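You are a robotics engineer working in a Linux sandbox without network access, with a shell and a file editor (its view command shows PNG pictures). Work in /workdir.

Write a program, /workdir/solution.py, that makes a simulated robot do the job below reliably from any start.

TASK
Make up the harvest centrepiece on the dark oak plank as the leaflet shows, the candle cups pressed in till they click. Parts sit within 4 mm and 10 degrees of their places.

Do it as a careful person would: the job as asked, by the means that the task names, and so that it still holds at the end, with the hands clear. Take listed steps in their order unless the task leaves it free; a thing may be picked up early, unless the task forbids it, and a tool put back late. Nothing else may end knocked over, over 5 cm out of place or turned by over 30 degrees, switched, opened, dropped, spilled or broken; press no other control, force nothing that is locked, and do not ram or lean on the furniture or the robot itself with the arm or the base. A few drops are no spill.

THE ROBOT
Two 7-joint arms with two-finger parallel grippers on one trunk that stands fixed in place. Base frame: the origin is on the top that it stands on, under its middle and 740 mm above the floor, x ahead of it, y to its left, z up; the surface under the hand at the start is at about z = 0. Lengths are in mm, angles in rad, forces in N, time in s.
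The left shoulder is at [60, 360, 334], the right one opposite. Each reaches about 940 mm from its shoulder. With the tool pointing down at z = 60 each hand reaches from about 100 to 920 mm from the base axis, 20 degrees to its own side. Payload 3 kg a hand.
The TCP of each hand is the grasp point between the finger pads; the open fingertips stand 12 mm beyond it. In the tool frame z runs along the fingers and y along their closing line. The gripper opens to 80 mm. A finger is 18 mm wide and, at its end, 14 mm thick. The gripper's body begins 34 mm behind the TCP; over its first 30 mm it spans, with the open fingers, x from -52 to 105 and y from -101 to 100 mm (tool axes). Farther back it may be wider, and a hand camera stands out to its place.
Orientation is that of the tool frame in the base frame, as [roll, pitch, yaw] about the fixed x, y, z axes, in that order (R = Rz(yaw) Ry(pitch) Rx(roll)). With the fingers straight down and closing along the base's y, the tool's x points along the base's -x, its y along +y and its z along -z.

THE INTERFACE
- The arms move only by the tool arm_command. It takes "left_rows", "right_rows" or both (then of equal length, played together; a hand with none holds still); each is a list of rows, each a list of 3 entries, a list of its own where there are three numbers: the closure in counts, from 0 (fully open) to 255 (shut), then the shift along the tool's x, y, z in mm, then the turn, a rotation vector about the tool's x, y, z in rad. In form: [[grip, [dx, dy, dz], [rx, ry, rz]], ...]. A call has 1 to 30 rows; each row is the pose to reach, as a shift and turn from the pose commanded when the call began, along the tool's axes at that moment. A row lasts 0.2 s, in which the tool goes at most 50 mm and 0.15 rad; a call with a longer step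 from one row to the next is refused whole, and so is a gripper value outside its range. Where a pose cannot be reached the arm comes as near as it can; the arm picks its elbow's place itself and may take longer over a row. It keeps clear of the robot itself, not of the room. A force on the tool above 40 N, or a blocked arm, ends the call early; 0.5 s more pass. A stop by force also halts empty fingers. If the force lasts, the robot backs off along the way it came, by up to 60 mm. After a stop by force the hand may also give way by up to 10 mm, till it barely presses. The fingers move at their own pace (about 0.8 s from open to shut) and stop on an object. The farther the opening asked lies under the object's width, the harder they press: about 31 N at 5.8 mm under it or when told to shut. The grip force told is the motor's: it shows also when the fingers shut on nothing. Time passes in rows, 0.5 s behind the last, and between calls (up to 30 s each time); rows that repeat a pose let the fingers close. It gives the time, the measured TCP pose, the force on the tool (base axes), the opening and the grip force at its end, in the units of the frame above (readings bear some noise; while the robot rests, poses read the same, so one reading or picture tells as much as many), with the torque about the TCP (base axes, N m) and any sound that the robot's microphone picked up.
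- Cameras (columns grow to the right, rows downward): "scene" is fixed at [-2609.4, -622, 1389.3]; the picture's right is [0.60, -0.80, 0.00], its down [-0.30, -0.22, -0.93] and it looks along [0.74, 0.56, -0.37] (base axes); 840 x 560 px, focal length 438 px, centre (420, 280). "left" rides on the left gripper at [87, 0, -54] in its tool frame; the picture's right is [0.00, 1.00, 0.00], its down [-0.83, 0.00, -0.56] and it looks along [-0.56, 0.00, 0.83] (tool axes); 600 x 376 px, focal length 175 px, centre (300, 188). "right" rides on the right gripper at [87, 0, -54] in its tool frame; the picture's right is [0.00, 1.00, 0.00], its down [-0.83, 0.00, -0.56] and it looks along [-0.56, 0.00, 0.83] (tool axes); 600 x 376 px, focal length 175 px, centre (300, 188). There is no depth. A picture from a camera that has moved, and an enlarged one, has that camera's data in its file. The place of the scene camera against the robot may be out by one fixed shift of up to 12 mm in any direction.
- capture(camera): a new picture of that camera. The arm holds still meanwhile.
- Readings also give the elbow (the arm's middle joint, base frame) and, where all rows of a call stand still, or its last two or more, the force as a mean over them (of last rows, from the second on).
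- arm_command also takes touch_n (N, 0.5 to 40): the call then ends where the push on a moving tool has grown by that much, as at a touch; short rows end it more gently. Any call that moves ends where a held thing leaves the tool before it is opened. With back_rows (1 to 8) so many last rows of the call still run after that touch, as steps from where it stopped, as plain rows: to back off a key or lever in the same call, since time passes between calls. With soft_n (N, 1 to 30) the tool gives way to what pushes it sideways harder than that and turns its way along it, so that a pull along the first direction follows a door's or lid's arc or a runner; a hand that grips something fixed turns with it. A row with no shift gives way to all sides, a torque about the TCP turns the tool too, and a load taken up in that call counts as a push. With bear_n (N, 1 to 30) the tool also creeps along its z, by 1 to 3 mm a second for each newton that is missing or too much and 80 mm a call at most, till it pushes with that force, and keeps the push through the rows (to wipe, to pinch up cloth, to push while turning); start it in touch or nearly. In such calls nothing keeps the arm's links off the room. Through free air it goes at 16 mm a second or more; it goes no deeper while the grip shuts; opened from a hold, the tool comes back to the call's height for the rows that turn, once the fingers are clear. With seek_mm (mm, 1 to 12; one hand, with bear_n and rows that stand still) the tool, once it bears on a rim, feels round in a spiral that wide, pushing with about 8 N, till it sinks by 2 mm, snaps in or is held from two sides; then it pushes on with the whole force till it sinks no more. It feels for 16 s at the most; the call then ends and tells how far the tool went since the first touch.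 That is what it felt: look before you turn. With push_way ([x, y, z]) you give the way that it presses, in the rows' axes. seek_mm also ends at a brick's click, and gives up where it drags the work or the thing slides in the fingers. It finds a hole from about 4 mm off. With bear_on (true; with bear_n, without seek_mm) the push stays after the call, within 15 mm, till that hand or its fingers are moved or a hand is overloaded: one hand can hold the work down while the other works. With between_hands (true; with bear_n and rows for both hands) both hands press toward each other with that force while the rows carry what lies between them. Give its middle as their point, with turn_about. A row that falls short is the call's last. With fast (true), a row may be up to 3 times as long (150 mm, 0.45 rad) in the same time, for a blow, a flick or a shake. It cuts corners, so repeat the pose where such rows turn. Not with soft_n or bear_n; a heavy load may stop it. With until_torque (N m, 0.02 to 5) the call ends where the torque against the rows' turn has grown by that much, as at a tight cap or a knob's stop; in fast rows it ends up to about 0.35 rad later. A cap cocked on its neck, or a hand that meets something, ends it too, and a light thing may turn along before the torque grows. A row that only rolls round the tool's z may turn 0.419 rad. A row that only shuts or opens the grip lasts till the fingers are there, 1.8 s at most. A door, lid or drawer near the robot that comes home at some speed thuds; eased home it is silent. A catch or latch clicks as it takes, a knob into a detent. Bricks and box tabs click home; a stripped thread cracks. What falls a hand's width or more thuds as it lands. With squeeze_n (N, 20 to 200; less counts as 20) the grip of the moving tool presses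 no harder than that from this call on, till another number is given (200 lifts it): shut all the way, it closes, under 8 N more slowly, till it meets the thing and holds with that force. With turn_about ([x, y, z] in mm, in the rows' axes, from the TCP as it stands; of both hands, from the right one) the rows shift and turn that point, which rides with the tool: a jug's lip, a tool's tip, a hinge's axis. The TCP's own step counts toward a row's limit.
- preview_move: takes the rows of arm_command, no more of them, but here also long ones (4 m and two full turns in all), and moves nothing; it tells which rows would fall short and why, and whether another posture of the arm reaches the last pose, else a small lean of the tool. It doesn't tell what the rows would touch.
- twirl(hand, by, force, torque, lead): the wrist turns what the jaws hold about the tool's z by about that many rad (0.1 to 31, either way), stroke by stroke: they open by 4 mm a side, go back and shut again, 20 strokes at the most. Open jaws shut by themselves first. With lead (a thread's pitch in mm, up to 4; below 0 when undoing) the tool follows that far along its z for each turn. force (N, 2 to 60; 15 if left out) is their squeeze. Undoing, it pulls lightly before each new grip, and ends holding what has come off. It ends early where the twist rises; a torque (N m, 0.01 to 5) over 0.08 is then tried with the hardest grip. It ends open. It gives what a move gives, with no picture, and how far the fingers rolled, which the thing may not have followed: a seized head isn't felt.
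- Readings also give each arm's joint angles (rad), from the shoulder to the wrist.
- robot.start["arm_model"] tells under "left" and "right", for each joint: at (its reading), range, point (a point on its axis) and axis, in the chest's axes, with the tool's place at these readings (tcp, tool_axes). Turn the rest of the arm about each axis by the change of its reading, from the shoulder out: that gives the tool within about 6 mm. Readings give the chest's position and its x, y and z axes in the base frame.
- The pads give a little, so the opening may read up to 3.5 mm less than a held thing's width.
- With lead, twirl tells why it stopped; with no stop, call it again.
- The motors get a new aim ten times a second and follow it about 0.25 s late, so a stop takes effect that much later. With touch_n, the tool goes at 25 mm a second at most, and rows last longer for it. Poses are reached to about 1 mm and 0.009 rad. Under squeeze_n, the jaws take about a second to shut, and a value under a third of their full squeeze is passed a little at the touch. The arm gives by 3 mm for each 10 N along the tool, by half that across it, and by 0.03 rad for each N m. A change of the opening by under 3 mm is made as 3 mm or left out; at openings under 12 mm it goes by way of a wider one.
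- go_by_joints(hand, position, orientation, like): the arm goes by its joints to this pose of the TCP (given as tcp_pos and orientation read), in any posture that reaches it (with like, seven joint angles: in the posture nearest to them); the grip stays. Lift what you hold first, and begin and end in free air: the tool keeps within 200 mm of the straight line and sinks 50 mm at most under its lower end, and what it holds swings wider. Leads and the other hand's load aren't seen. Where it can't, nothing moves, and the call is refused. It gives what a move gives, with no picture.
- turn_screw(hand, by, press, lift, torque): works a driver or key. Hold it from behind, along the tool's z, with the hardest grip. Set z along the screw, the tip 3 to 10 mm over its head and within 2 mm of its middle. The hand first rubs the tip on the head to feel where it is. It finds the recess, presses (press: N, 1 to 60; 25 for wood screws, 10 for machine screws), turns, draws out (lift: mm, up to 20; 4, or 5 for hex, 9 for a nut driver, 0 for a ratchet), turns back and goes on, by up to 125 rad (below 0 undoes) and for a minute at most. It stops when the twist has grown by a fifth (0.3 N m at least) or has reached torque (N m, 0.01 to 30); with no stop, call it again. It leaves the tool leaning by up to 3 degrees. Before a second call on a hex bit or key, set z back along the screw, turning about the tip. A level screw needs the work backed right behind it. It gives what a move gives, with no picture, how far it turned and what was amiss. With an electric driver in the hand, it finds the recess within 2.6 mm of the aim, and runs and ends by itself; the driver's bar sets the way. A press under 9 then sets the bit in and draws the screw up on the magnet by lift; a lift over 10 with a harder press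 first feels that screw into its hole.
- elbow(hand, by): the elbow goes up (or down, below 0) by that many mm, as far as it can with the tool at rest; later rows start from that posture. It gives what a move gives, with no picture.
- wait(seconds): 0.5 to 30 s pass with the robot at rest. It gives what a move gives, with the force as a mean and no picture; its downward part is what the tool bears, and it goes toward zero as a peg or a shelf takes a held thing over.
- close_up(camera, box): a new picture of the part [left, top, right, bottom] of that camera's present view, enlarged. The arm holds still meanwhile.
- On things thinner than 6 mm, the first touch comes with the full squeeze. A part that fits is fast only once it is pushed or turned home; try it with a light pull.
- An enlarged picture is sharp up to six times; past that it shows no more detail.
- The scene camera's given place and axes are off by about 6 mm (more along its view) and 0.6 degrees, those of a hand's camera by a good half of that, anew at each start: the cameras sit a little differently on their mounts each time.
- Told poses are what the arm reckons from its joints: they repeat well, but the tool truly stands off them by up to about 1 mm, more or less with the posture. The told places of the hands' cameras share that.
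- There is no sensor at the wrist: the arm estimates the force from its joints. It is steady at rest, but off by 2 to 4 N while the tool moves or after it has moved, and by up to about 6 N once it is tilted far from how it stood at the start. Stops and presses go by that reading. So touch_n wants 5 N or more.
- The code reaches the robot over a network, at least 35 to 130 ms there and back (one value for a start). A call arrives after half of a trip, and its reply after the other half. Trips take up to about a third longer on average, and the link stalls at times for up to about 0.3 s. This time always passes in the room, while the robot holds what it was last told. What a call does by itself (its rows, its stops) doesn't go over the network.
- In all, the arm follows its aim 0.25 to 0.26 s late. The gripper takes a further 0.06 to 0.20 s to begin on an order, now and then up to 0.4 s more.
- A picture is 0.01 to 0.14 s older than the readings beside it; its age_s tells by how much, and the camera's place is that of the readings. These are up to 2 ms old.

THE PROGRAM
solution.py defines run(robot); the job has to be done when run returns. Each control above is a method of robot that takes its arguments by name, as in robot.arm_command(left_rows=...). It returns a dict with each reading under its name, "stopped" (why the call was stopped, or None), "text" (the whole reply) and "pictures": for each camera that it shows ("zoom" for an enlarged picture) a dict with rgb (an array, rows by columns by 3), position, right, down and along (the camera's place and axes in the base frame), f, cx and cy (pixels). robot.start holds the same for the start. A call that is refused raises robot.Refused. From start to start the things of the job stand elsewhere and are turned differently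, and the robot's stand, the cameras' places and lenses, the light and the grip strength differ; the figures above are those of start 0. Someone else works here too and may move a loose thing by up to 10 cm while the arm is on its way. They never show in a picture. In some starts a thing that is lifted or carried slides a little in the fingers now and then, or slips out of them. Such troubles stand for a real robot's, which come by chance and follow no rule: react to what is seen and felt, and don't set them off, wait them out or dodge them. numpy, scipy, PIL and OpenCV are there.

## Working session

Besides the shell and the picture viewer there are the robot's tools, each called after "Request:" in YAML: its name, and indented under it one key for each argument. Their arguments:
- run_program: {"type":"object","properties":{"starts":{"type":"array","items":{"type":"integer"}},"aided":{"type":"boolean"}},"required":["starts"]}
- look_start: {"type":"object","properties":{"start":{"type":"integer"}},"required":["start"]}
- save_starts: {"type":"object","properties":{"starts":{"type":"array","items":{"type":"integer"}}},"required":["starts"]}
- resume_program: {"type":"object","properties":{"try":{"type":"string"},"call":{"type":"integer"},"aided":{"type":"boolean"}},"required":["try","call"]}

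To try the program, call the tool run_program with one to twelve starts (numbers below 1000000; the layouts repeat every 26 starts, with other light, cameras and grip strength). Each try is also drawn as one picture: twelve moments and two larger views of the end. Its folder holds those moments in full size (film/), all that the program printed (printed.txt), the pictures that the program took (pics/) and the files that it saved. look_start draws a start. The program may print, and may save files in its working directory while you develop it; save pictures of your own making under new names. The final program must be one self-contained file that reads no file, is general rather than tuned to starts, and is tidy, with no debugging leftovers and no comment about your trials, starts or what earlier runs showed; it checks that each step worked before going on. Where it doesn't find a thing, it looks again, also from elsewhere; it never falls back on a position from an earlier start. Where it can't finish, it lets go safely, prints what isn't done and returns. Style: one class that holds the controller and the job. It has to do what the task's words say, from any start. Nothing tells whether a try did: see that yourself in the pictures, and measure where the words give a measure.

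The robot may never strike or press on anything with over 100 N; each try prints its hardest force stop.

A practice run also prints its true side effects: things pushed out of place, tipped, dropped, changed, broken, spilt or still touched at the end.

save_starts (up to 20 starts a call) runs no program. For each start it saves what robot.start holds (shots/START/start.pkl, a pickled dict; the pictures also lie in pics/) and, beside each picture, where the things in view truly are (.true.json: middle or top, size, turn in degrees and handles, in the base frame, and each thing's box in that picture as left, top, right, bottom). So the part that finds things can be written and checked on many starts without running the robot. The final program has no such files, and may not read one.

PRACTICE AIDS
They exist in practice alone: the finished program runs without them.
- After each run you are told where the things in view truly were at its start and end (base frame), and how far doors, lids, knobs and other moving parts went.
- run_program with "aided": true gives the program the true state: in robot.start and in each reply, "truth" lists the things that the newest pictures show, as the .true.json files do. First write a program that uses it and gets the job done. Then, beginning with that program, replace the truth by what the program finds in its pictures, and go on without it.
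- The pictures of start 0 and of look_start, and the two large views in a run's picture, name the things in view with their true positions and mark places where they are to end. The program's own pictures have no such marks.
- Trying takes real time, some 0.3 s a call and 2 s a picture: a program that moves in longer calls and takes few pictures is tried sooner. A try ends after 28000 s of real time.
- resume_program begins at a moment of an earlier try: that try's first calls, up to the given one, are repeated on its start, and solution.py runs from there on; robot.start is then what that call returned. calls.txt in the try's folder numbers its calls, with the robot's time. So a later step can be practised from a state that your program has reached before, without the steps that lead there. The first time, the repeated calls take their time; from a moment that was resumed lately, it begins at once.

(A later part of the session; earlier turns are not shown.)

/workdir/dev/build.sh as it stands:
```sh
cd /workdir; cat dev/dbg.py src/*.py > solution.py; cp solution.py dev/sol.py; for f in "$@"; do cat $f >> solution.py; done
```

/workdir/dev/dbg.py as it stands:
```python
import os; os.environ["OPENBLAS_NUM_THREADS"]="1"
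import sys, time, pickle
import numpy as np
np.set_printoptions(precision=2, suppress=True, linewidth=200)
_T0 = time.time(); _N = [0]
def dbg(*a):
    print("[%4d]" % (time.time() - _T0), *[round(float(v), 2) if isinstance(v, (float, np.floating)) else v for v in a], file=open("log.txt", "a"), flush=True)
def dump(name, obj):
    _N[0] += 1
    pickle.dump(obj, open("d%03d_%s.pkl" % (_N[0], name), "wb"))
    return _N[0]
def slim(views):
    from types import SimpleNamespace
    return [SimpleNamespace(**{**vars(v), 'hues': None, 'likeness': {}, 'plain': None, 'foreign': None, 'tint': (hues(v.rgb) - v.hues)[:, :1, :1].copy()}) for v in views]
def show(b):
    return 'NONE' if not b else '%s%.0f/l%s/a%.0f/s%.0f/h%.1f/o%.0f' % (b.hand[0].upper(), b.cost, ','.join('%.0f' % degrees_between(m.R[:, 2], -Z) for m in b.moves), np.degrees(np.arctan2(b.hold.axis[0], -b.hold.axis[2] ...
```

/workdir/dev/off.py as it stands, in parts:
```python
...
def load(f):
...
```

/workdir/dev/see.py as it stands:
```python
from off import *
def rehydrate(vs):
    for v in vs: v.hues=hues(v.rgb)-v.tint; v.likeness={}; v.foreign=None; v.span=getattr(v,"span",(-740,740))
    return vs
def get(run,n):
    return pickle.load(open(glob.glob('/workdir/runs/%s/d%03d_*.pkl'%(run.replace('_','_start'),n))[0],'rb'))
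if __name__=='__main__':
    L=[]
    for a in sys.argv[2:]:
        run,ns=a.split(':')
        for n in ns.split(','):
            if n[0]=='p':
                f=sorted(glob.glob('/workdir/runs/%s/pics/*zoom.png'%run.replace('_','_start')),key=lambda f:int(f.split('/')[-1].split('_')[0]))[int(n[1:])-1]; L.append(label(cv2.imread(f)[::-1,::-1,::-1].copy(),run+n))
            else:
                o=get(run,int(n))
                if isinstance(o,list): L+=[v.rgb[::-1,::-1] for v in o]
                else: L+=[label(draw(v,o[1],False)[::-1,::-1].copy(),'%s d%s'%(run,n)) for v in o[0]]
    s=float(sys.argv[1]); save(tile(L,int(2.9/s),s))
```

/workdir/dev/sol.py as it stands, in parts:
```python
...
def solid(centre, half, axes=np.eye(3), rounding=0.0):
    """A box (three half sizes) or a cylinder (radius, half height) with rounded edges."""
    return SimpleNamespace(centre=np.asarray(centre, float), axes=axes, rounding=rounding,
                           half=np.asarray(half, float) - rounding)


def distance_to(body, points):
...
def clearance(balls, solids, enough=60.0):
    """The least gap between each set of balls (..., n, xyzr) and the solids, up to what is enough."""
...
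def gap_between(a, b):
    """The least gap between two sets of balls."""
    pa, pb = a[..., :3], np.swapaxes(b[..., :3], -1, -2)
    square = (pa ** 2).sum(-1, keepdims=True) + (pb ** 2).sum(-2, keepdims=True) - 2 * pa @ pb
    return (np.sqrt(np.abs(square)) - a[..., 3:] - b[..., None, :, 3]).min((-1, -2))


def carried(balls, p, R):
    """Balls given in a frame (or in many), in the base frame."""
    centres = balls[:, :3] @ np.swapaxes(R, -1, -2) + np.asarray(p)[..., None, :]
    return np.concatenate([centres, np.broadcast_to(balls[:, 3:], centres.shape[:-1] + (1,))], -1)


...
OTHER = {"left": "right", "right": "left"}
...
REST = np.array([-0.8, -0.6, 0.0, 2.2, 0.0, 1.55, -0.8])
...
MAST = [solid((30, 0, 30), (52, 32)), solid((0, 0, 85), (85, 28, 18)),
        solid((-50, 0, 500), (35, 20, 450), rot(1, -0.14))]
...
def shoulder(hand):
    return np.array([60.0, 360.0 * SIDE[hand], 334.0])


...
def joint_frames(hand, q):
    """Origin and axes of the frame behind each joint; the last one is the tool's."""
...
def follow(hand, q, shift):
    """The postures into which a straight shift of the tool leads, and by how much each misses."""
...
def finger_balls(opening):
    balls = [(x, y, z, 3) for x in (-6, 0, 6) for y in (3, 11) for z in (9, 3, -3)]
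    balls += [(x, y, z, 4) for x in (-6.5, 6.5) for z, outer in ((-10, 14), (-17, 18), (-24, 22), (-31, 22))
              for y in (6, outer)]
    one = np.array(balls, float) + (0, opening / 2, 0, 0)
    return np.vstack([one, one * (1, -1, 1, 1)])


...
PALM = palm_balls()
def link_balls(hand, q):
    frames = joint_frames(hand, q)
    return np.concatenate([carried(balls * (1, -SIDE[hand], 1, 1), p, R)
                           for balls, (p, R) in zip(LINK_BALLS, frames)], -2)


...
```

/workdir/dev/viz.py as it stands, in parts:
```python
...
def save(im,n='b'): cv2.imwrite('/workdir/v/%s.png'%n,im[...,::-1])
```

Request:
run_program:
  starts: [24,39]

```text
start 24: the program ran to its end; ended at 420 s after 587 calls; force stops 0; side effects: none; picture: runs/024_start24/film.png
truly, at the start (base frame, mm): oak plank middle [332.0, 126.0, 23.0], turned -90.0 degrees; short candle middle [404.0, 455.0, 63.0], turned -113.0 degrees; tall candle middle [433.0, 525.0, 83.0], turned -113.0 degrees; short candle middle [376.0, 386.0, 63.0], turned -113.0 degrees; white gourd middle [293.0, -386.0, 30.0], turned 141.0 degrees; orange gourd middle [208.0, -8.0, 28.0], turned 17.0 degrees; green gourd middle [460.0, -242.0, 28.0], turned -22.0 degrees; striped gourd middle [206.0, -80.0, 31.0], turned 24.0 degrees; heather posy middle [463.0, -120.0, 14.0], turned 16.0 degrees; heather posy middle [129.0, -125.0, 14.0], turned 138.0 degrees; candle cup middle [229.0, 426.0, 21.0], turned -22.0 degrees; candle cup middle [188.0, 171.0, 21.0], turned -127.0 degrees; candle cup middle [456.0, 165.0, 21.0], turned -163.0 degrees; centrepiece leaflet middle [638.0, 10.0, 133.0], turned -94.0 degrees; candle block middle [372.0, 469.0, 17.0], turned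 -113.0 degrees; gourd block middle [325.0, -235.0, 17.0], turned -90.0 degrees
truly, at the end (base frame, mm): oak plank middle [332.0, 126.0, 23.0], turned -90.0 degrees; short candle middle [404.0, 455.0, 63.0], turned -113.0 degrees; tall candle middle [433.0, 525.0, 83.0], turned -113.0 degrees; short candle middle [376.0, 386.0, 63.0], turned -113.0 degrees; white gourd middle [293.0, -386.0, 30.0], turned 141.0 degrees; orange gourd middle [208.0, -8.0, 28.0], turned 17.0 degrees; striped gourd middle [206.0, -80.0, 31.0], turned 24.0 degrees; heather posy middle [463.0, -120.0, 14.0], turned 16.0 degrees; heather posy middle [129.0, -125.0, 14.0], turned 138.0 degrees; candle cup middle [229.0, 426.0, 21.0], turned -22.0 degrees; candle cup middle [188.0, 171.0, 21.0], turned -127.0 degrees; candle cup middle [456.0, 165.0, 21.0], turned -163.0 degrees; gourd block middle [325.0, -235.0, 17.0], turned -90.0 degrees

start 39: the program ran to its end; ended at 374 s after 589 calls; force stops 0; side effects: none; picture: runs/024_start39/film.png
truly, at the start (base frame, mm): oak plank middle [307.0, 97.0, 23.0], turned -91.0 degrees; short candle middle [321.0, 418.0, 63.0], turned -83.0 degrees; tall candle middle [312.0, 493.0, 83.0], turned -83.0 degrees; short candle middle [330.0, 344.0, 63.0], turned -83.0 degrees; white gourd middle [183.0, -39.0, 30.0], turned 169.0 degrees; orange gourd middle [433.0, -122.0, 28.0], turned 112.0 degrees; green gourd middle [469.0, 8.0, 29.0], turned 137.0 degrees; striped gourd middle [197.0, 56.0, 31.0], turned 23.0 degrees; heather posy middle [479.0, -247.0, 14.0], turned 48.0 degrees; heather posy middle [283.0, -424.0, 14.0], turned 44.0 degrees; candle cup middle [249.0, 571.0, 21.0], turned -147.0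 degrees; candle cup middle [215.0, 309.0, 17.0], turned -100.0 degrees; candle cup middle [458.0, 490.0, 21.0], turned -31.0 degrees; centrepiece leaflet middle [612.0, 128.0, 133.0], turned -87.0 degrees; gourd block middle [325.0, -235.0, 17.0], turned -90.0 degrees; candle block middle [286.0, 414.0, 17.0], turned -83.0 degrees
truly, at the end (base frame, mm): oak plank middle [307.0, 97.0, 23.0], turned -91.0 degrees; short candle middle [321.0, 418.0, 63.0], turned -83.0 degrees; tall candle middle [312.0, 493.0, 83.0], turned -83.0 degrees; short candle middle [330.0, 344.0, 63.0], turned -83.0 degrees; white gourd middle [183.0, -39.0, 30.0], turned 169.0 degrees; orange gourd middle [433.0, -122.0, 28.0], turned 112.0 degrees; green gourd middle [469.0, 8.0, 29.0], turned 137.0 degrees; striped gourd middle [197.0, 56.0, 31.0], turned 23.0 degrees; heather posy middle [479.0, -247.0, 14.0], turned 48.0 degrees; heather posy middle [283.0, -424.0, 14.0], turned 44.0 degrees; candle cup middle [249.0, 571.0, 21.0], turned -147.0 degrees; candle cup middle [215.0, 309.0, 17.0], turned -100.0 degrees; candle cup middle [458.0, 490.0, 21.0], turned -31.0 degrees; gourd block middle [325.0, -235.0, 17.0], turned -90.0 degrees; centrepiece leaflet middle [612.0, 128.0, 133.0], turned -87.0 degrees
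```

```bash
cd /workdir && sh dev/build.sh && cd dev && cat > t_probe.py <<'E'
from off import *
D=sum([pickle.load(open(f,'rb')) for f in glob.glob('/workdir/runs/024*/probe.pkl')],[])
TB=np.vstack([PALM,finger_balls(44)])
def part(i): return 'fing' if i>=len(PALM) else 'edge' if i<34 else 'body' if i<61 else 'box' if i<73 or i==81 else 'cam' if i<86 else 'link7'
for d in D:
    h=d['hand']; q=follow(h,d['q'],d['low']-d['p0'])[0]; q=follow(h,q,d['at']-d['low'])[0]; d['qq']=q
    T=carried(TB,d['at'],d['R']); L=link_balls(h,q); O=link_balls(OTHER[h],d['qo'])
    if d['kind']=='mast': g=clearance(T[:,None],MAST,300); ga=clearance(L[6:,None],MAST,300)
    else:
        B=O if d['kind']=='other' else L[:9]
        g=gap_between(T[:,None],B); ga=gap_between(L[19 if d['kind']=='own' else 6:,None],B)
    d.update(g=g.min(),i=g.argmin(),ga=ga.min(),T=T,L=L,ia=len(L)-len(ga)+ga.argmin())
if __name__=='__main__':
  print(Counter((d['kind'],d['why']) for d in D))
  for kind,why in (('other','other arm'),('own',''),('mast','body')):
    for pt in ('fing','edge','body','box','cam','link7'):
        x=[d for d in D if d['kind']==kind and why in d['why'] and 'meet' in d['why'] and part(d['i'])==pt and d['ga']>d['g']+10]
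        print(kind,pt,len(x),np.sort([round(d['g']) for d in x]).tolist())
    print(kind,'arm',sorted((round(d['ga']),int(d['ia'])) for d in D if d['kind']==kind and why in d['why'] and 'meet' in d['why'] and d['ga']<=d['g']+10))
E
python3 t_probe.py
```

```text
Counter({('mast', "the arm would meet the robot's body"): 221, ('other', "the arm would meet the robot's body"): 198, ('own', "the arm would meet the robot's body"): 158, ('other', 'the arm would meet the other arm'): 131, ('own', 'joint 4 at its end (1 is at the shoulder)'): 111, ('own', 'joint 2, 4 at its end (1 is at the shoulder)'): 47, ('own', 'joint 4, 7 at its end (1 is at the shoulder)'): 6, ('own', 'joint 1, 4 at its end (1 is at the shoulder)'): 5, ('own', 'joint 1, 2, 4 at its end (1 is at the shoulder)'): 2, ('own', 'joint 4, 6 at its end (1 is at the shoulder)'): 1, ('mast', 'joint 4, 6 at its end (1 is at the shoulder)'): 1, ('own', 'joint 2, 4, 7 at its end (1 is at the shoulder)'): 1, ('mast', 'joint 4 at its end (1 is at the shoulder)'): 1})
other fing 0 []
other edge 2 [7, 17]
other body 0 []
other box 0 []
other cam 8 [-3, 3, 4, 4, 11, 12, 13, 15]
other link7 9 [-6, -2, 0, 2, 2, 4, 11, 12, 21]
other arm [(-26, 20), (-21, 20), (-19, 20), (-18, 20), (-13, 20), (-11, 20), (-10, 20), (-9, 20), (-9, 20), (-5, 20), (-5, 20), (-3, 20), (-3, 20), (-3, 23), (-2, 23), (0, 20), (1, 20), (1, 20), (3, 23), (4, 23), (5, 23), (5, 23), (6, 23), (6, 23), (7, 20), (7, 23), (8, 23), (9, 20), (9, 23), (9, 23), (9, 23), (9, 23), (10, 20), (10, 20), (10, 23), (11, 20), (11, 23), (11, 23), (11, 23), (12, 20), (12, 23), (12, 23), (12, 23), (12, 23), (12, 23), (13, 23), (13, 23), (14, 20), (14, 20), (14, 23), (14, 23), (14, 23), (14, 24), (15, 20), (16, 20), (16, 23), (16, 23), (16, 23), (16, 23), (16, 23), (16, 23),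 (17, 20), (17, 20), (17, 20), (17, 20), (17, 23), (17, 23), (17, 23), (18, 20), (18, 24), (19, 20), (19, 20), (19, 20), (19, 20), (19, 23), (19, 23), (19, 24), (19, 24), (19, 24), (20, 20), (20, 20), (20, 23), (20, 23), (20, 25), (21, 20), (21, 20), (21, 23), (21, 23), (21, 24), (21, 24), (21, 25), (22, 20), (22, 20), (22, 20), (22, 20), (22, 20), (22, 23), (22, 24), (22, 24), (22, 24), (23, 20), (23, 20), (23, 24), (24, 20), (24, 20), (25, 20), (26, 20), (26, 20), (26, 24), (28, 20), (28, 20), (32, 20)]
own fing 50 [22, 24, 25, 27, 28, 28, 31, 31, 32, 33, 33, 34, 34, 35, 35, 35, 35, 36, 36, 36, 38, 38, 39, 39, 39, 39, 40, 40, 40, 40, 40, 40, 42, 44, 44, 45, 46, 46, 47, 47, 47, 47, 47, 48, 48, 48, 50, 50, 51, 52]
own edge 30 [7, 7, 12, 22, 25, 27, 29, 32, 33, 33, 33, 33, 34, 34, 34, 35, 37, 38, 38, 39, 39, 42, 42, 42, 43, 44, 44, 44, 44, 46]
own body 2 [37, 43]
own box 0 []
own cam 10 [19, 21, 24, 33, 34, 38, 39, 40, 41, 49]
own link7 0 []
own arm [(-45, 21), (-36, 19), (-31, 19), (-8, 21), (-8, 21), (-7, 19), (-4, 19), (-3, 19), (0, 19), (0, 19), (0, 19), (2, 19), (4, 20), (5, 19), (6, 19), (6, 20), (7, 19), (7, 19), (7, 19), (7, 21), (8, 19), (8, 20), (9, 19), (13, 19), (13, 19), (13, 20), (16, 19), (18, 19), (18, 19), (18, 19), (22, 19), (24, 19), (27, 19), (31, 19), (31, 21), (33, 20), (33, 20), (34, 19), (34, 19), (35, 19), (35, 19), (36, 19), (38, 19), (39, 19), (39, 19), (40, 19), (41, 19), (42, 19), (44, 19), (45, 19), (45, 19), (46, 19), (47, 19), (47, 21), (48, 19), (48, 20), (49, 20), (51, 20), (56, 19), (59, 21), (62, 19), (63, 19), (63, 21), (63, 21), (66, 21), (70, 19)]
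mast fing 43 [-27, -27, -26, -25, -25, -23, -23, -23, -22, -22, -22, -21, -21, -21, -21, -21, -21, -20, -20, -20, -20, -20, -20, -20, -19, -19, -19, -19, -19, -18, -18, -17, -16, -14, -14, -14, -14, -10, -10, -9, -4, -3, -2]
mast edge 18 [-28, -26, -25, -24, -24, -23, -23, -22, -22, -14, -14, 38, 48, 50, 59, 63, 75, 105]
mast body 33 [-40, -36, -33, -31, -31, -31, -31, -30, -30, -30, -30, -29, -29, -28, -28, -28, -28, -27, -26, -26, -25, -22, -22, -21, -21, -20, -19, -19, -19, -18, -14, -12, -12]
mast box 4 [-31, -26, -25, -17]
mast cam 9 [-30, -28, -26, -25, -22, -21, -19, -18, -15]
mast link7 11 [-45, -44, -42, -38, -36, -34, -31, -30, -23, -22, -21]
mast arm [(-68, 20), (-67, 20), (-64, 20), (-60, 20), (-60, 20), (-56, 20), (-56, 20), (-54, 20), (-53, 20), (-52, 20), (-51, 20), (-50, 20), (-48, 20), (-47, 20), (-46, 23), (-46, 24), (-45, 20), (-45, 20), (-44, 20), (-42, 20), (-41, 20), (-41, 20), (-40, 20), (-39, 20), (-39, 20), (-39, 20), (-38, 20), (-38, 24), (-38, 24), (-37, 19), (-37, 20), (-37, 20), (-36, 20), (-36, 20), (-35, 20), (-35, 20), (-35, 20), (-35, 20), (-35, 23), (-34, 20), (-34, 20), (-34, 20), (-34, 20), (-34, 23), (-33, 20), (-33, 25), (-33, 25), (-32, 24), (-31, 20), (-30, 20), (-30, 20), (-30, 20), (-30, 25), (-29, 20), (-29, 20), (-29, 20), (-29, 25), (-28, 20), (-28, 20), (-28, 23), (-28, 23), (-28, 24), (-28, 25), (-28, 25), (-27, 20), (-26, 20), (-25, 20), (-25, 20), (-25, 20), (-25, 20), (-25, 25), (-23, 20), (-23, 20), (-23, 20), (-22, 20), (-22, 20), (-22, 23), (-22, 24), (-21, 20), (-21, 20), (-21, 20), (-21, 24), (-20, 20), (-20, 20), (-20, 24), (-19, 20), (-19, 24), (-19, 25), (-17, 20), (-17, 20), (-16, 20), (-16, 20), (-16, 20), (-15, 25), (-13, 20), (-12, 20), (-11, 20), (-8, 20), (-6, 20), (-6, 20), (-5, 24), (3, 24), (3, 24)]
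```

```bash
cd /workdir/dev && cat > t_probe2.py <<'E'
from t_probe import *
E=[d for d in D if d['kind']!='mast' and 'body' in d['why']]
for d in E:
    c=shoulder(d['hand'] if d['kind']=='own' else OTHER[d['hand']])*(1,1,0); d['B']=np.vstack([d['T'],d['L'][19:]])-np.append(c,0)
B=np.array([d['B'] for d in E]); names=[part(i) for i in range(len(TB))]+['arm']*7; K=['fing','edge','body','box','cam','link7','arm']; idx=np.array([K.index(n) for n in names])
def gaps(x,kind):
    s=solid((x[0],0,x[1]-200),(x[2],200),rounding=x[3]) if kind==0 else solid((x[0]-100,0,x[1]-200),(100+x[2],x[2],200),rounding=x[3])
    return distance_to(s,B[...,:3])-B[...,3]-x[4:][idx]
for kind in (0,1):
  for top in (60,140):
    r=least_squares(lambda x:np.append(gaps(x,kind).min(1),0.05*(x[4:]-30)),np.array([0,top,70,10]+[30]*7,float),loss='cauchy',f_scale=3)
    G=gaps(r.x,kind); print(kind,r.x,round(r.cost),np.percentile(G.min(1),(0,2,10,25,50,75,90,98,100)),Counter(names[i] for i in G.argmin(1)))
E
python3 t_probe2.py
```

```text
0 [ -0.67 125.91  79.53 -84.4   27.68  24.72  19.19  28.87  27.04  29.01  57.22] 1854 [-18.15 -13.48  -8.58  -1.89   0.24   1.76  13.1   53.68  59.36] Counter({'fing': 159, 'edge': 143, 'cam': 25, 'arm': 10, 'link7': 7, 'box': 7, 'body': 5})
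0 [ -0.1  133.15  79.52 -10.62  27.47  24.51  21.21  28.01  26.93  28.28  58.63] 1876 [-18.04 -13.01  -8.61  -1.7    0.28   1.6   17.56  60.67  65.88] Counter({'fing': 162, 'edge': 139, 'cam': 25, 'body': 11, 'arm': 10, 'box': 7, 'link7': 2})
1 [  1.06 193.6   76.65  67.3   26.72  23.73  21.77  27.4   26.64  30.56  57.9 ] 1913 [-34.15 -17.04  -9.54  -1.93   0.07   1.44   8.48  60.    65.59] Counter({'fing': 152, 'edge': 140, 'cam': 27, 'arm': 16, 'body': 12, 'box': 7, 'link7': 2})
1 [  0.94 183.36  66.2   57.28  37.4   34.42  32.49  38.05  36.86  30.    43.99] 1922 [-17.38 -12.12  -9.24  -1.52   0.13   1.6   18.56  61.11  65.56] Counter({'fing': 153, 'edge': 144, 'cam': 27, 'body': 17, 'box': 8, 'arm': 7})
```

```bash
cd /workdir/dev && cat >> t_probe2.py <<'E'
r=np.hypot(B[...,0],B[...,1])-B[...,3]; r[B[...,2]>230]=999; i=r.argmin(1); P=B[np.arange(len(B)),i]; r=r.min(1); az=np.degrees(np.arctan2(P[:,1],P[:,0]))
im=np.full((420,1200,3),255,np.uint8); col=[(255,0,0),(0,160,0),(0,0,255),(200,200,0),(255,0,255),(0,200,200),(0,0,0)]
for k in range(60,150,10): cv2.line(im,(0,400-(k-60)*4),(1200,400-(k-60)*4),(220,220,220)); cv2.putText(im,str(k),(0,400-(k-60)*4),0,.4,0)
for k in range(0,240,20): cv2.putText(im,str(k),(30+k*2,415),0,.35,0)
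for k in range(-120,121,30): cv2.putText(im,str(k),(870+k*2,415),0,.35,0)
for p,a,b,j in zip(P,r,az,i):
    cv2.circle(im,(int(30+p[2]*2),int(400-(a-60)*4)),2,col[idx[j]],-1); cv2.circle(im,(int(870+b*2),int(400-(a-60)*4)),2,col[idx[j]],-1)
save(im)
E
python3 t_probe2.py >/dev/null
```

```text
(no output)
```

View /workdir/v/b.png

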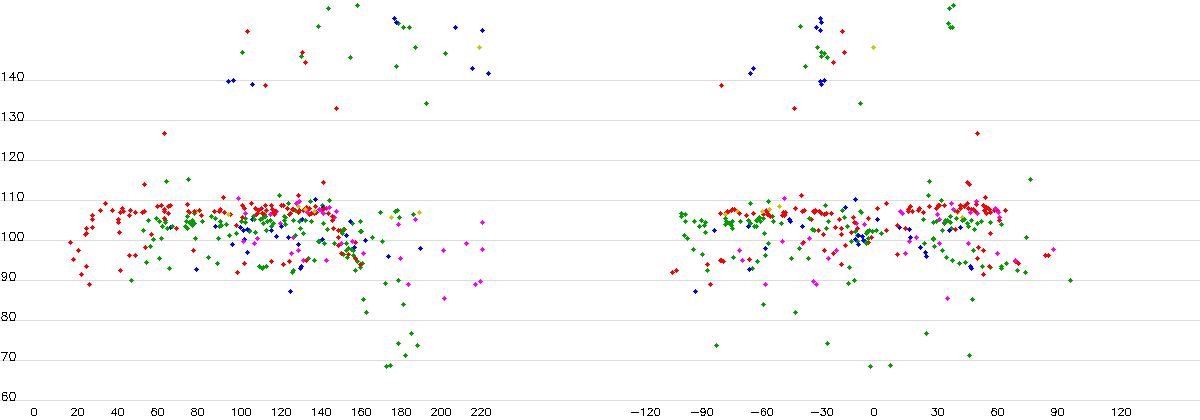

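```bash
cd /workdir/dev && cat > t_probe3.py <<'E'
from t_probe import *
G=[solid((60,y,0),(108,170),rounding=25) for y in (-360,360)]
rows=[]
def rep(tag,A):
    g=clearance(A[:,None],MAST[2:],400); i=g.argmin(); r=np.hypot(A[:,0],A[:,1])-A[:,3]; j=r.argmin()
    return (round(float(g.min())),int(i),A[i].round().tolist(),'axis',round(r.min()),int(j),A[j].round().tolist(),tag)
seen=set()
for d in D:
    if 'body' in d['why']:
        A=np.vstack([d['L'],d['T']]); A[:6,1]=999
        if clearance(A,G,300)>15 and (tuple(d['q'])) not in seen: rows.append(rep(d['kind']+d['hand'][0],A)); seen.add(tuple(d['q']))
for r in sorted(rows): print(*r)
for q in ([1.16,0.08,0.39,2.37,0.92,0.51,-1.69],[1.48,-0.45,0.7,1.49,-1.75,1.05,-0.75],[0.44,0.29,1.03,2.28,-0.96,0.48,1.17],[1.59,-0.28,0.57,1.64,-0.36,1.04,1.14]):
    q=np.array(q); A=np.vstack([link_balls('right',q),carried(TB,*joint_frames('right',q)[-1])]); print(*rep('ref',A), clearance(A[6:],G,300), gap_between(A,link_balls('left',REST)))
E
python3 t_probe3.py
```

```text
-64 20 [-7.0, 10.0, 397.0, 58.0] axis -46 20 [-7.0, 10.0, 397.0, 58.0] mastr
-60 20 [-2.0, -6.0, 392.0, 58.0] axis -52 20 [-2.0, -6.0, 392.0, 58.0] mastl
-53 20 [5.0, 25.0, 289.0, 58.0] axis -32 20 [5.0, 25.0, 289.0, 58.0] mastl
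-48 20 [20.0, -29.0, 284.0, 58.0] axis -23 20 [20.0, -29.0, 284.0, 58.0] mastr
-39 20 [29.0, 13.0, 325.0, 58.0] axis -26 20 [29.0, 13.0, 325.0, 58.0] mastl
-37 20 [32.0, 11.0, 317.0, 58.0] axis -24 20 [32.0, 11.0, 317.0, 58.0] mastr
-30 114 [32.0, 19.0, 165.0, 30.0] axis 7 114 [32.0, 19.0, 165.0, 30.0] mastr
-29 60 [19.0, -1.0, 215.0, 22.0] axis -13 20 [44.0, 4.0, 388.0, 58.0] mastl
-29 78 [33.0, -11.0, 128.0, 24.0] axis 4 20 [43.0, -45.0, 270.0, 58.0] mastl
-29 115 [26.0, 8.0, 217.0, 30.0] axis -13 20 [45.0, 5.0, 345.0, 58.0] mastr
-28 20 [31.0, 29.0, 384.0, 58.0] axis -16 20 [31.0, 29.0, 384.0, 58.0] mastl
-28 23 [30.0, 39.0, 266.0, 50.0] axis -1 23 [30.0, 39.0, 266.0, 50.0] mastl
-28 108 [14.0, 7.0, 208.0, 16.0] axis 0 108 [14.0, 7.0, 208.0, 16.0] mastl
-23 26 [16.0, 5.0, 148.0, 8.0] axis 9 26 [16.0, 5.0, 148.0, 8.0] mastr
-22 68 [38.0, -16.0, 132.0, 22.0] axis 15 59 [16.0, -16.0, 120.0, 8.0] mastl
-22 113 [46.0, -3.0, 274.0, 50.0] axis -16 23 [34.0, 4.0, 388.0, 50.0] mastr
-21 86 [42.0, 21.0, 114.0, 24.0] axis 23 86 [42.0, 21.0, 114.0, 24.0] mastr
-21 87 [13.0, -3.0, 196.0, 6.0] axis 8 87 [13.0, -3.0, 196.0, 6.0] mastr
-18 114 [34.0, -31.0, 191.0, 30.0] axis 16 114 [34.0, -31.0, 191.0, 30.0] mastr
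-18 115 [48.0, -13.0, 145.0, 30.0] axis 19 115 [48.0, -13.0, 145.0, 30.0] mastr
-17 20 [50.0, 3.0, 337.0, 58.0] axis -8 20 [50.0, 3.0, 337.0, 58.0] mastl
-17 20 [53.0, 14.0, 319.0, 58.0] axis -4 20 [53.0, 14.0, 319.0, 58.0] mastr
-17 95 [24.0, 9.0, 119.0, 6.0] axis 14 23 [64.0, 0.0, 319.0, 50.0] mastr
-16 20 [56.0, 30.0, 293.0, 58.0] axis 6 20 [56.0, 30.0, 293.0, 58.0] mastl
-12 69 [11.0, 33.0, 211.0, 25.0] axis 10 69 [11.0, 33.0, 211.0, 25.0] mastl
-12 131 [38.0, 5.0, 67.0, 3.0] axis 28 100 [-6.0, -33.0, 155.0, 6.0] mastr
-9 96 [36.0, 17.0, 114.0, 6.0] axis 32 113 [82.0, -3.0, 187.0, 50.0] mastl
-9 147 [28.0, -12.0, 162.0, 4.0] axis 20 131 [-0.0, -23.0, 144.0, 3.0] mastl
-6 20 [-24.0, -72.0, 353.0, 58.0] axis 5 23 [54.0, 9.0, 398.0, 50.0] mastr
-4 150 [46.0, -17.0, 60.0, 3.0] axis 46 150 [46.0, -17.0, 60.0, 3.0] mastr
13 151 [56.0, 30.0, 50.0, 3.0] axis 57 150 [53.0, 28.0, 46.0, 3.0] mastl
36 16 [83.0, 15.0, 494.0, 60.0] axis 24 15 [78.0, -24.0, 528.0, 58.0] otherr
64 11 [55.0, 116.0, 558.0, 60.0] axis 69 11 [55.0, 116.0, 558.0, 60.0] otherl
128 26 [134.0, 113.0, 159.0, 8.0] axis 167 26 [134.0, 113.0, 159.0, 8.0] mastl
176 19 [139.0, 190.0, 426.0, 46.0] axis 189 18 [110.0, 203.0, 465.0, 42.0] ownl
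208 11 [-41.0, -288.0, 641.0, 60.0] axis 231 11 [-41.0, -288.0, 641.0, 60.0] ownr
208 11 [6.0, -285.0, 652.0, 60.0] axis 225 11 [6.0, -285.0, 652.0, 60.0] ownr
214 9 [-22.0, -294.0, 555.0, 60.0] axis 235 9 [-22.0, -294.0, 555.0, 60.0] ownr
235 69 [207.0, -208.0, 220.0, 25.0] axis 268 69 [207.0, -208.0, 220.0, 25.0] ownr
239 11 [-1.0, 317.0, 657.0, 60.0] axis 257 11 [-1.0, 317.0, 657.0, 60.0] ownl
247 20 [203.0, -262.0, 285.0, 58.0] axis 274 20 [203.0, -262.0, 285.0, 58.0] ownr
248 6 [36.0, -330.0, 407.0, 64.0] axis 268 6 [36.0, -330.0, 407.0, 64.0] ownr
250 6 [28.0, -332.0, 405.0, 64.0] axis 270 6 [28.0, -332.0, 405.0, 64.0] ownr
263 6 [22.0, 346.0, 406.0, 64.0] axis 283 6 [22.0, 346.0, 406.0, 64.0] ownl
6 18 [26.0, 41.0, 521.0, 42.0] axis -9 17 [35.0, -1.0, 551.0, 44.0] ref 63.73551842798966 15.668536208878777
23 59 [-163.0, -45.0, 920.0, 8.0] axis 161 59 [-163.0, -45.0, 920.0, 8.0] ref 167.53353267645076 364.683865937211
13 20 [74.0, 39.0, 367.0, 58.0] axis 25 20 [74.0, 39.0, 367.0, 58.0] ref 50.65254610914694 16.006804222271455
34 21 [-192.0, -82.0, 806.0, 54.0] axis 155 21 [-192.0, -82.0, 806.0, 54.0] ref 172.07915787330785 206.46058638249434
```

```bash
cd /workdir && grep -h "SWING" runs/019*/log.txt runs/024*/log.txt | sed 's/ \+/ /g' | cut -c8-170 | sort -u | head -40; sed -n 1,3p truths.txt | cut -c1-700
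```

```text
SWING left None None [ 0.79 -0.88 0.45 1.39 0.25 2.51 -1.09] [ 0.68 0.22 -0.06 0.02 -0.17 -0.07 0.52]
SWING left None None [ 0.98 -0.9 1.42 1.6 -1.8 1.58 -0.62] [-0.05 0.48 0.43 0.04 -0.51 0.38 -0.16]
SWING left None None [ 1.13 -0.81 1.18 1.85 -0.27 1.18 -1.46] [ 0.16 0.27 0.02 -0.02 -0.3 0.1 0.2 ]
SWING left None None [ 1.25 -0.98 -0.24 1.95 1.34 0.62 -0.39] [-0.63 0.1 0.11 -0. 0.39 0.43 -0.01]
SWING left None None [-1.26 -0.86 0.56 2.84 1.15 1.65 -2.39] [ 0.08 0.04 -0.07 0. -0.03 -0.06 0.03]
SWING left None None [-2.33 -0.63 1.56 2.93 0.98 1.41 -0.26] [ 0.01 0.07 -0.03 0.01 -0.04 -0.06 0.04]
SWING right None None [ 0.54 -0.9 0.5 0.86 0.04 1.75 1.34] [ 0.44 0.3 0.49 -0.06 -0.8 0.14 0.27]
SWING right None None [ 0.99 -0.92 0.85 1.52 -1.71 -0.18 -1.03] [ 0.64 0.45 -0.01 0.12 -0.2 0.51 -0.4 ]
SWING right None None [ 1.16 -0.42 2.66 0.3 -2.25 2.21 0.15] [ 0.34 0.07 -0.5 0.23 0.26 0.03 0.12]
SWING right None None [ 1.28 -0.66 1.79 0.3 -0.68 2.49 0.43] [ 0.24 -0.02 -0.33 0.26 0.18 -0.11 0.05]
SWING right None None [ 1.41 -0.86 0.77 1.24 -1.54 0.66 -0.73] [ 0.59 0.41 0.18 0.04 -0.64 0.43 -0.13]
SWING right None None [ 1.56 -0.75 1.4 1.75 -0.44 1.06 -0.69] [ 0.02 0.1 0.04 -0.01 -0.11 0.04 0.07]
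SWING right None None [ 2.66 -0.87 0.93 1.84 0.11 0.63 1.1 ] [-1.01 1.2 1.81 -0.1 -1.47 0.58 0.75]
SWING right None None [-0.14 1.57 1.52 2.02 -0.57 1.73 1.42] [ 0.01 -0.09 -0.04 0.01 0.06 -0.04 -0.06]
SWING right None None [-0.18 -0.91 -1.07 1.77 0.04 1.13 0.32] [-0.16 0.21 -0.02 -0.01 0.28 0.04 -0.18]
SWING right None None [-0.77 -0.63 1.35 2.92 1.07 1.04 -2.12] [ 0.04 0.07 -0.05 0.01 -0.06 -0.07 0.05]
SWING right None None [-1.2 -0.77 1.06 2.92 0.87 1.16 -2.14] [ 0.06 0.06 -0.06 0. -0.05 -0.05 0.04]
SWING right None None [-1.49 -0.69 1.34 2.92 0.99 1.06 -2.24] [ 0.04 0.08 -0.06 0.01 -0.06 -0.07 0.05]
SWING right None None [-1.62 -0.56 1.33 1.69 -0.73 1.92 1.62] [ 0.04 0.09 0.03 -0.01 -0.07 0.05 0.05]
SWING right stopped (right hand): the arm was blocked (hand on something outside); the commanded pose is now the measured one None [-0.47 0.4 0.62 1.82 -0.38 1.43 
SWING right stopped (right hand): the force on the tool passed its limit at 44 N (the readings are from after the stop); the commanded pose is now the measured one
-- 0 [-2609.4, -622.0, 1389.3]
   candle cup 441 292 21 | 42 42 42 | 160 0 
   candle cup 455 -78 21 | 42 42 42 | -109 0 
```

```bash
cd /workdir && grep -B3 -A3 "SWING right stopped" runs/019*/log.txt runs/024*/log.txt | sed 's/ \+/ /g' | cut -c1-330; sed -n 1,20p truths.txt
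```

```text
runs/019_start33/log.txt-[1370] check 113 0.34 0.71
runs/019_start33/log.txt-[1375] shut 42.3 17.3 [-0.24 0.38 -0.46] [-2.95 -1.19 0.18]
runs/019_start33/log.txt-[1379] over R5/l32/a-32/s0/h0.1/o12/w44 [-0.27 -0.74 1.35 2.74 -2.24 -0.34 -2.99]
runs/019_start33/log.txt:[1386] SWING right stopped (right hand): the force on the tool passed its limit at 44 N (the readings are from after the stop); the commanded pose is now the measured one None [-0.27 -0.22 0.72 2.4 -1.02 0.01 -1.46] [-0.05 0.44 -0.52 -0.43 1.12 0.74 1.07]
runs/019_start33/log.txt-[1419] anchor [(114, [7, 8]), (115, [7, 8])] [-0.05 -0.14] -0.11 [-0.14 -0.11 0.86 0.17 0.17 0.41] max 0.26
runs/019_start33/log.txt-[1419] measured green gourd [-0.29 0.28 -1.01] 5.6 fit 0.14 open 42.3 sep 54 33
runs/019_start33/log.txt-[1426] aligned [-0.24 0.08 -0.6 ] [-1.6 -2.2 -1.3]
--
runs/019_start33/log.txt-[1571] laid [ 547.22 -376.68 5.01] 62.59 [-2.3 -1.6 -0.6]
runs/019_start33/log.txt-[1573] shift right [ 26.65 -26.97 24.24] stopped in row 6 (right hand): the arm was blocked (hand on something outside); the commanded pose is now the measured one None [-2.7 -0.4 -1.5]
runs/019_start33/log.txt-[1574] ===== striped gourd 8 t 1640.9 cpu 261.89
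runs/019_start33/log.txt:[1584] SWING right stopped (right hand): the arm was blocked (hand on something outside); the commanded pose is now the measured one None [-0.47 0.4 0.62 1.82 -0.38 1.43 -3.36] [ 0. -0.05 -0.02 0.05 0.03 -0.02 -0.01]
runs/019_start33/log.txt:[1584] SWING right stopped (right hand): the arm was blocked (hand on something outside); the commanded pose is now the measured one None [-0.47 0.4 0.62 1.82 -0.38 1.43 -3.36] [ 0.02 -0.01 -0.03 0. 0.01 -0. -0.01]
runs/019_start33/log.txt-[1588] examine striped gourd [ 522.96 -357.48 21.92] [-0.24 -4.48 -0.58] tilt 56.89 fit 0.67 36
runs/019_start33/log.txt-[1592] direct 0 L8/l33,24/a-24/s0/h0.1/o18/w46
runs/019_start33/log.txt-[1602] check 125 0.35 0.64
-- 0 [-2609.4, -622.0, 1389.3]
   candle cup 441 292 21 | 42 42 42 | 160 0 
   candle cup 455 -78 21 | 42 42 42 | -109 0 
   centrepiece leaflet 643 -32 133 | 420 193 265 | -94 0 
   gourd block 325 -435 17 | 224 144 34 | -90 0 
   green gourd 222 -129 27 | 45 47 69 | -79 133 
   heather posy 460 -427 14 | 36 36 124 | 9 82 
   heather posy 474 -296 14 | 36 36 124 | -122 82 
   oak plank 310 -100 23 | 340 120 45 | -90 0 
   orange gourd 456 -191 28 | 47 47 57 | 14 0 
   short candle 283 193 63 | 21 21 110 | -104 0 
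   short candle 301 265 63 | 21 21 110 | -104 0 
   striped gourd 282 -611 31 | 46 46 62 | -96 0 
   tall candle 319 338 83 | 21 21 150 | -104 0 
   white gourd 207 -531 30 | 47 46 60 | 167 0 
-- 1 [-2511.9, -574.7, 1549.1]
   candle block 325 230 17 | 216 130 34 | -90 0 
   centrepiece leaflet 630 -54 133 | 420 193 265 | -90 0 
   gourd block 325 -435 17 | 224 144 34 | -90 0 
   green gourd 302 -571 29 | 45 47 69 | -169 147 
```

```bash
cd /workdir/dev && cat > /tmp/a.py <<'E'
import sys; sys.path.insert(0,'/workdir/dev')
from see import *
for q in ([-0.32,0.22,0.2,1.97,0.1,0.75,-0.39],[-0.27,-0.22,0.72,2.4,-1.02,0.01,-1.46],[-0.47,0.35,0.6,1.87,-0.35,1.41,-3.37]):
    p,R=joint_frames('right',np.array(q))[-1]; print(p,R[:,2],R[:,1],R[:,0],link_balls('right',np.array(q))[[20,23]])
E
python3 /tmp/a.py; sh lg.sh 019_33 1330 1385; sh lg.sh 019_33 1530 1575; python3 see.py .7 019_33:1
```

```text
[ 694.41 -429.74  286.91] [ 0.22  0.08 -0.97] [-0.2   0.98  0.04] [-0.96 -0.18 -0.23] [[ 577.77 -359.01  479.7    58.  ]
 [ 640.01 -450.6   528.99   50.  ]]
[545.34 -42.93 384.5 ] [ 0.75  0.24 -0.61] [ 0.01 -0.93 -0.36] [ 0.66 -0.26  0.7 ] [[ 349.92 -166.27  433.22   58.  ]
 [ 358.   -103.84  536.8    50.  ]]
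[ 596.88 -353.8   240.68] [-0.37 -0.2  -0.91] [ 0.48 -0.88  0.  ] [ 0.8   0.44 -0.42] [[ 573.92 -263.02  457.49   58.  ]
 [ 687.94 -303.07  466.81   50.  ]]
shut 41.6 17.4 [0.17 -0.37 -0.52] [0.42 -0.78 -0.24]
shift right [-0. -0. -10.] TOUCH None [0.3 -2.8 1.9]
laid [500.55 -405.3 6.53] 64.52 [0.3 -2.8 1.9]
1351 ===== green gourd 7 t 1410.7 cpu 212.82
examine green gourd [525.99 -442.23 22.89] [-1.39 -10.16 -1.71] tilt 83.48 fit 0.71 32
direct 0 R6/l51,32/a-32/s0/h0.1/o18/w44
check 113 0.34 0.71
shut 42.3 17.3 [-0.24 0.38 -0.46] [-2.95 -1.19 0.18]
over R5/l32/a-32/s0/h0.1/o12/w44 
examine striped gourd [455.35 -301.2 20.07] [0.42 -0.73 0.16] tilt 143.79 fit 0.84 35
direct 0 NONE
stopover 0 R11/l25,57/a120/s0/h0.0/o18/w46
check 121 0.49 0.49
shut 42.7 15.8 [0.25 0.7 0.03] [-0.45 -0.95 0.61]
laid [547.22 -376.68 5.01] 62.59 [-2.3 -1.6 -0.6]
shift right [26.65 -26.97 24.24] stopped in row 6 (right hand): the arm was blocked (hand on something outside); the commanded pose is now the measured one None [-2.7 -0.
1574 ===== striped gourd 8 t 1640.9 cpu 261.89
```

View /workdir/v/b.png

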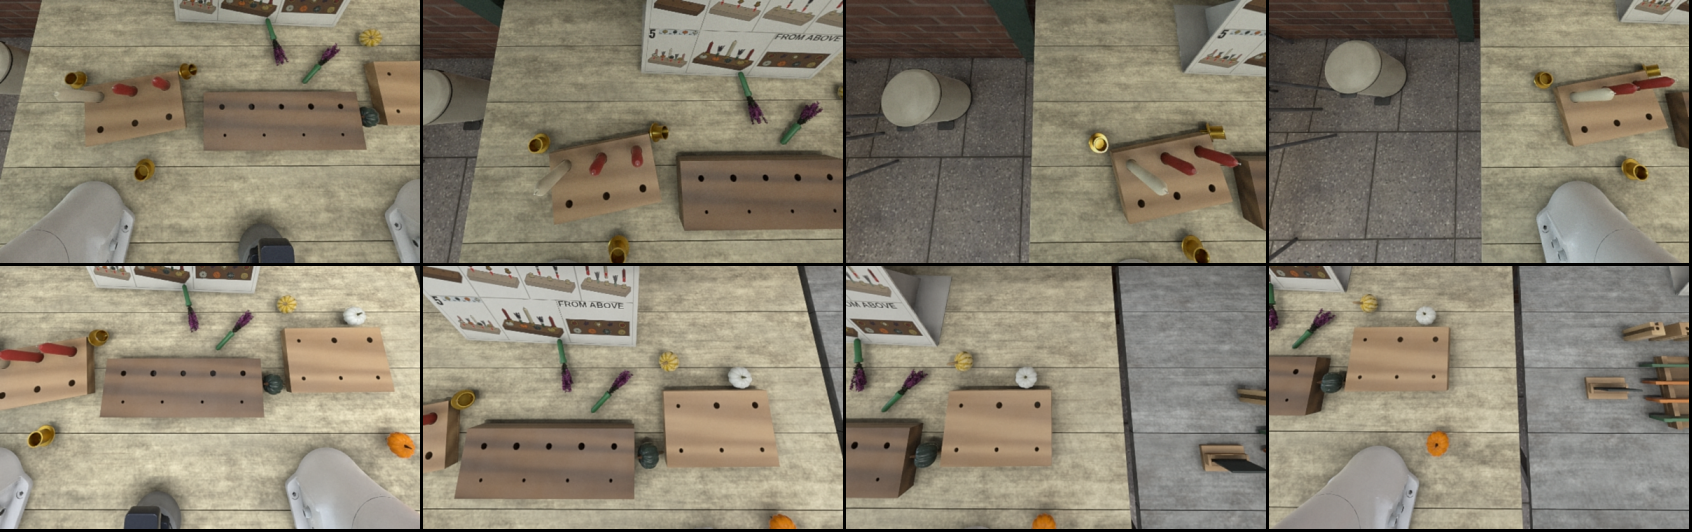

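```bash
cd /workdir && ls runs/019_start33/film | head -20; ls shots | head -30; ls shots/7 shots/7/pics; python3 - <<'E'
import cv2,glob,numpy as np
f=sorted(glob.glob('/workdir/runs/019_start33/film/*'))
print([cv2.imread(x).shape for x in f if x.endswith('png')][:20])
E
```

```text
00_0s.png
01_40s.png
02_126s.png
03_204s.png
04_291s.png
05_414s.png
06_653s.png
07_898s.png
08_1107s.png
09_1296s.png
10_1605s.png
11_1812s.png
0
1
10
11
12
13
14
15
16
17
18
19
2
20
21
22
23
24
25
3
4
5
6
7
8
9
shots/7:
pics
start.pkl

shots/7/pics:
000_left.json
000_left.png
000_left.true.json
000_right.json
000_right.png
000_right.true.json
000_scene.json
000_scene.png
000_scene.true.json
[(400, 640, 3), (400, 640, 3), (400, 640, 3), (400, 640, 3), (400, 640, 3), (400, 640, 3), (400, 640, 3), (400, 640, 3), (400, 640, 3), (400, 640, 3), (400, 640, 3), (400, 640, 3)]
```

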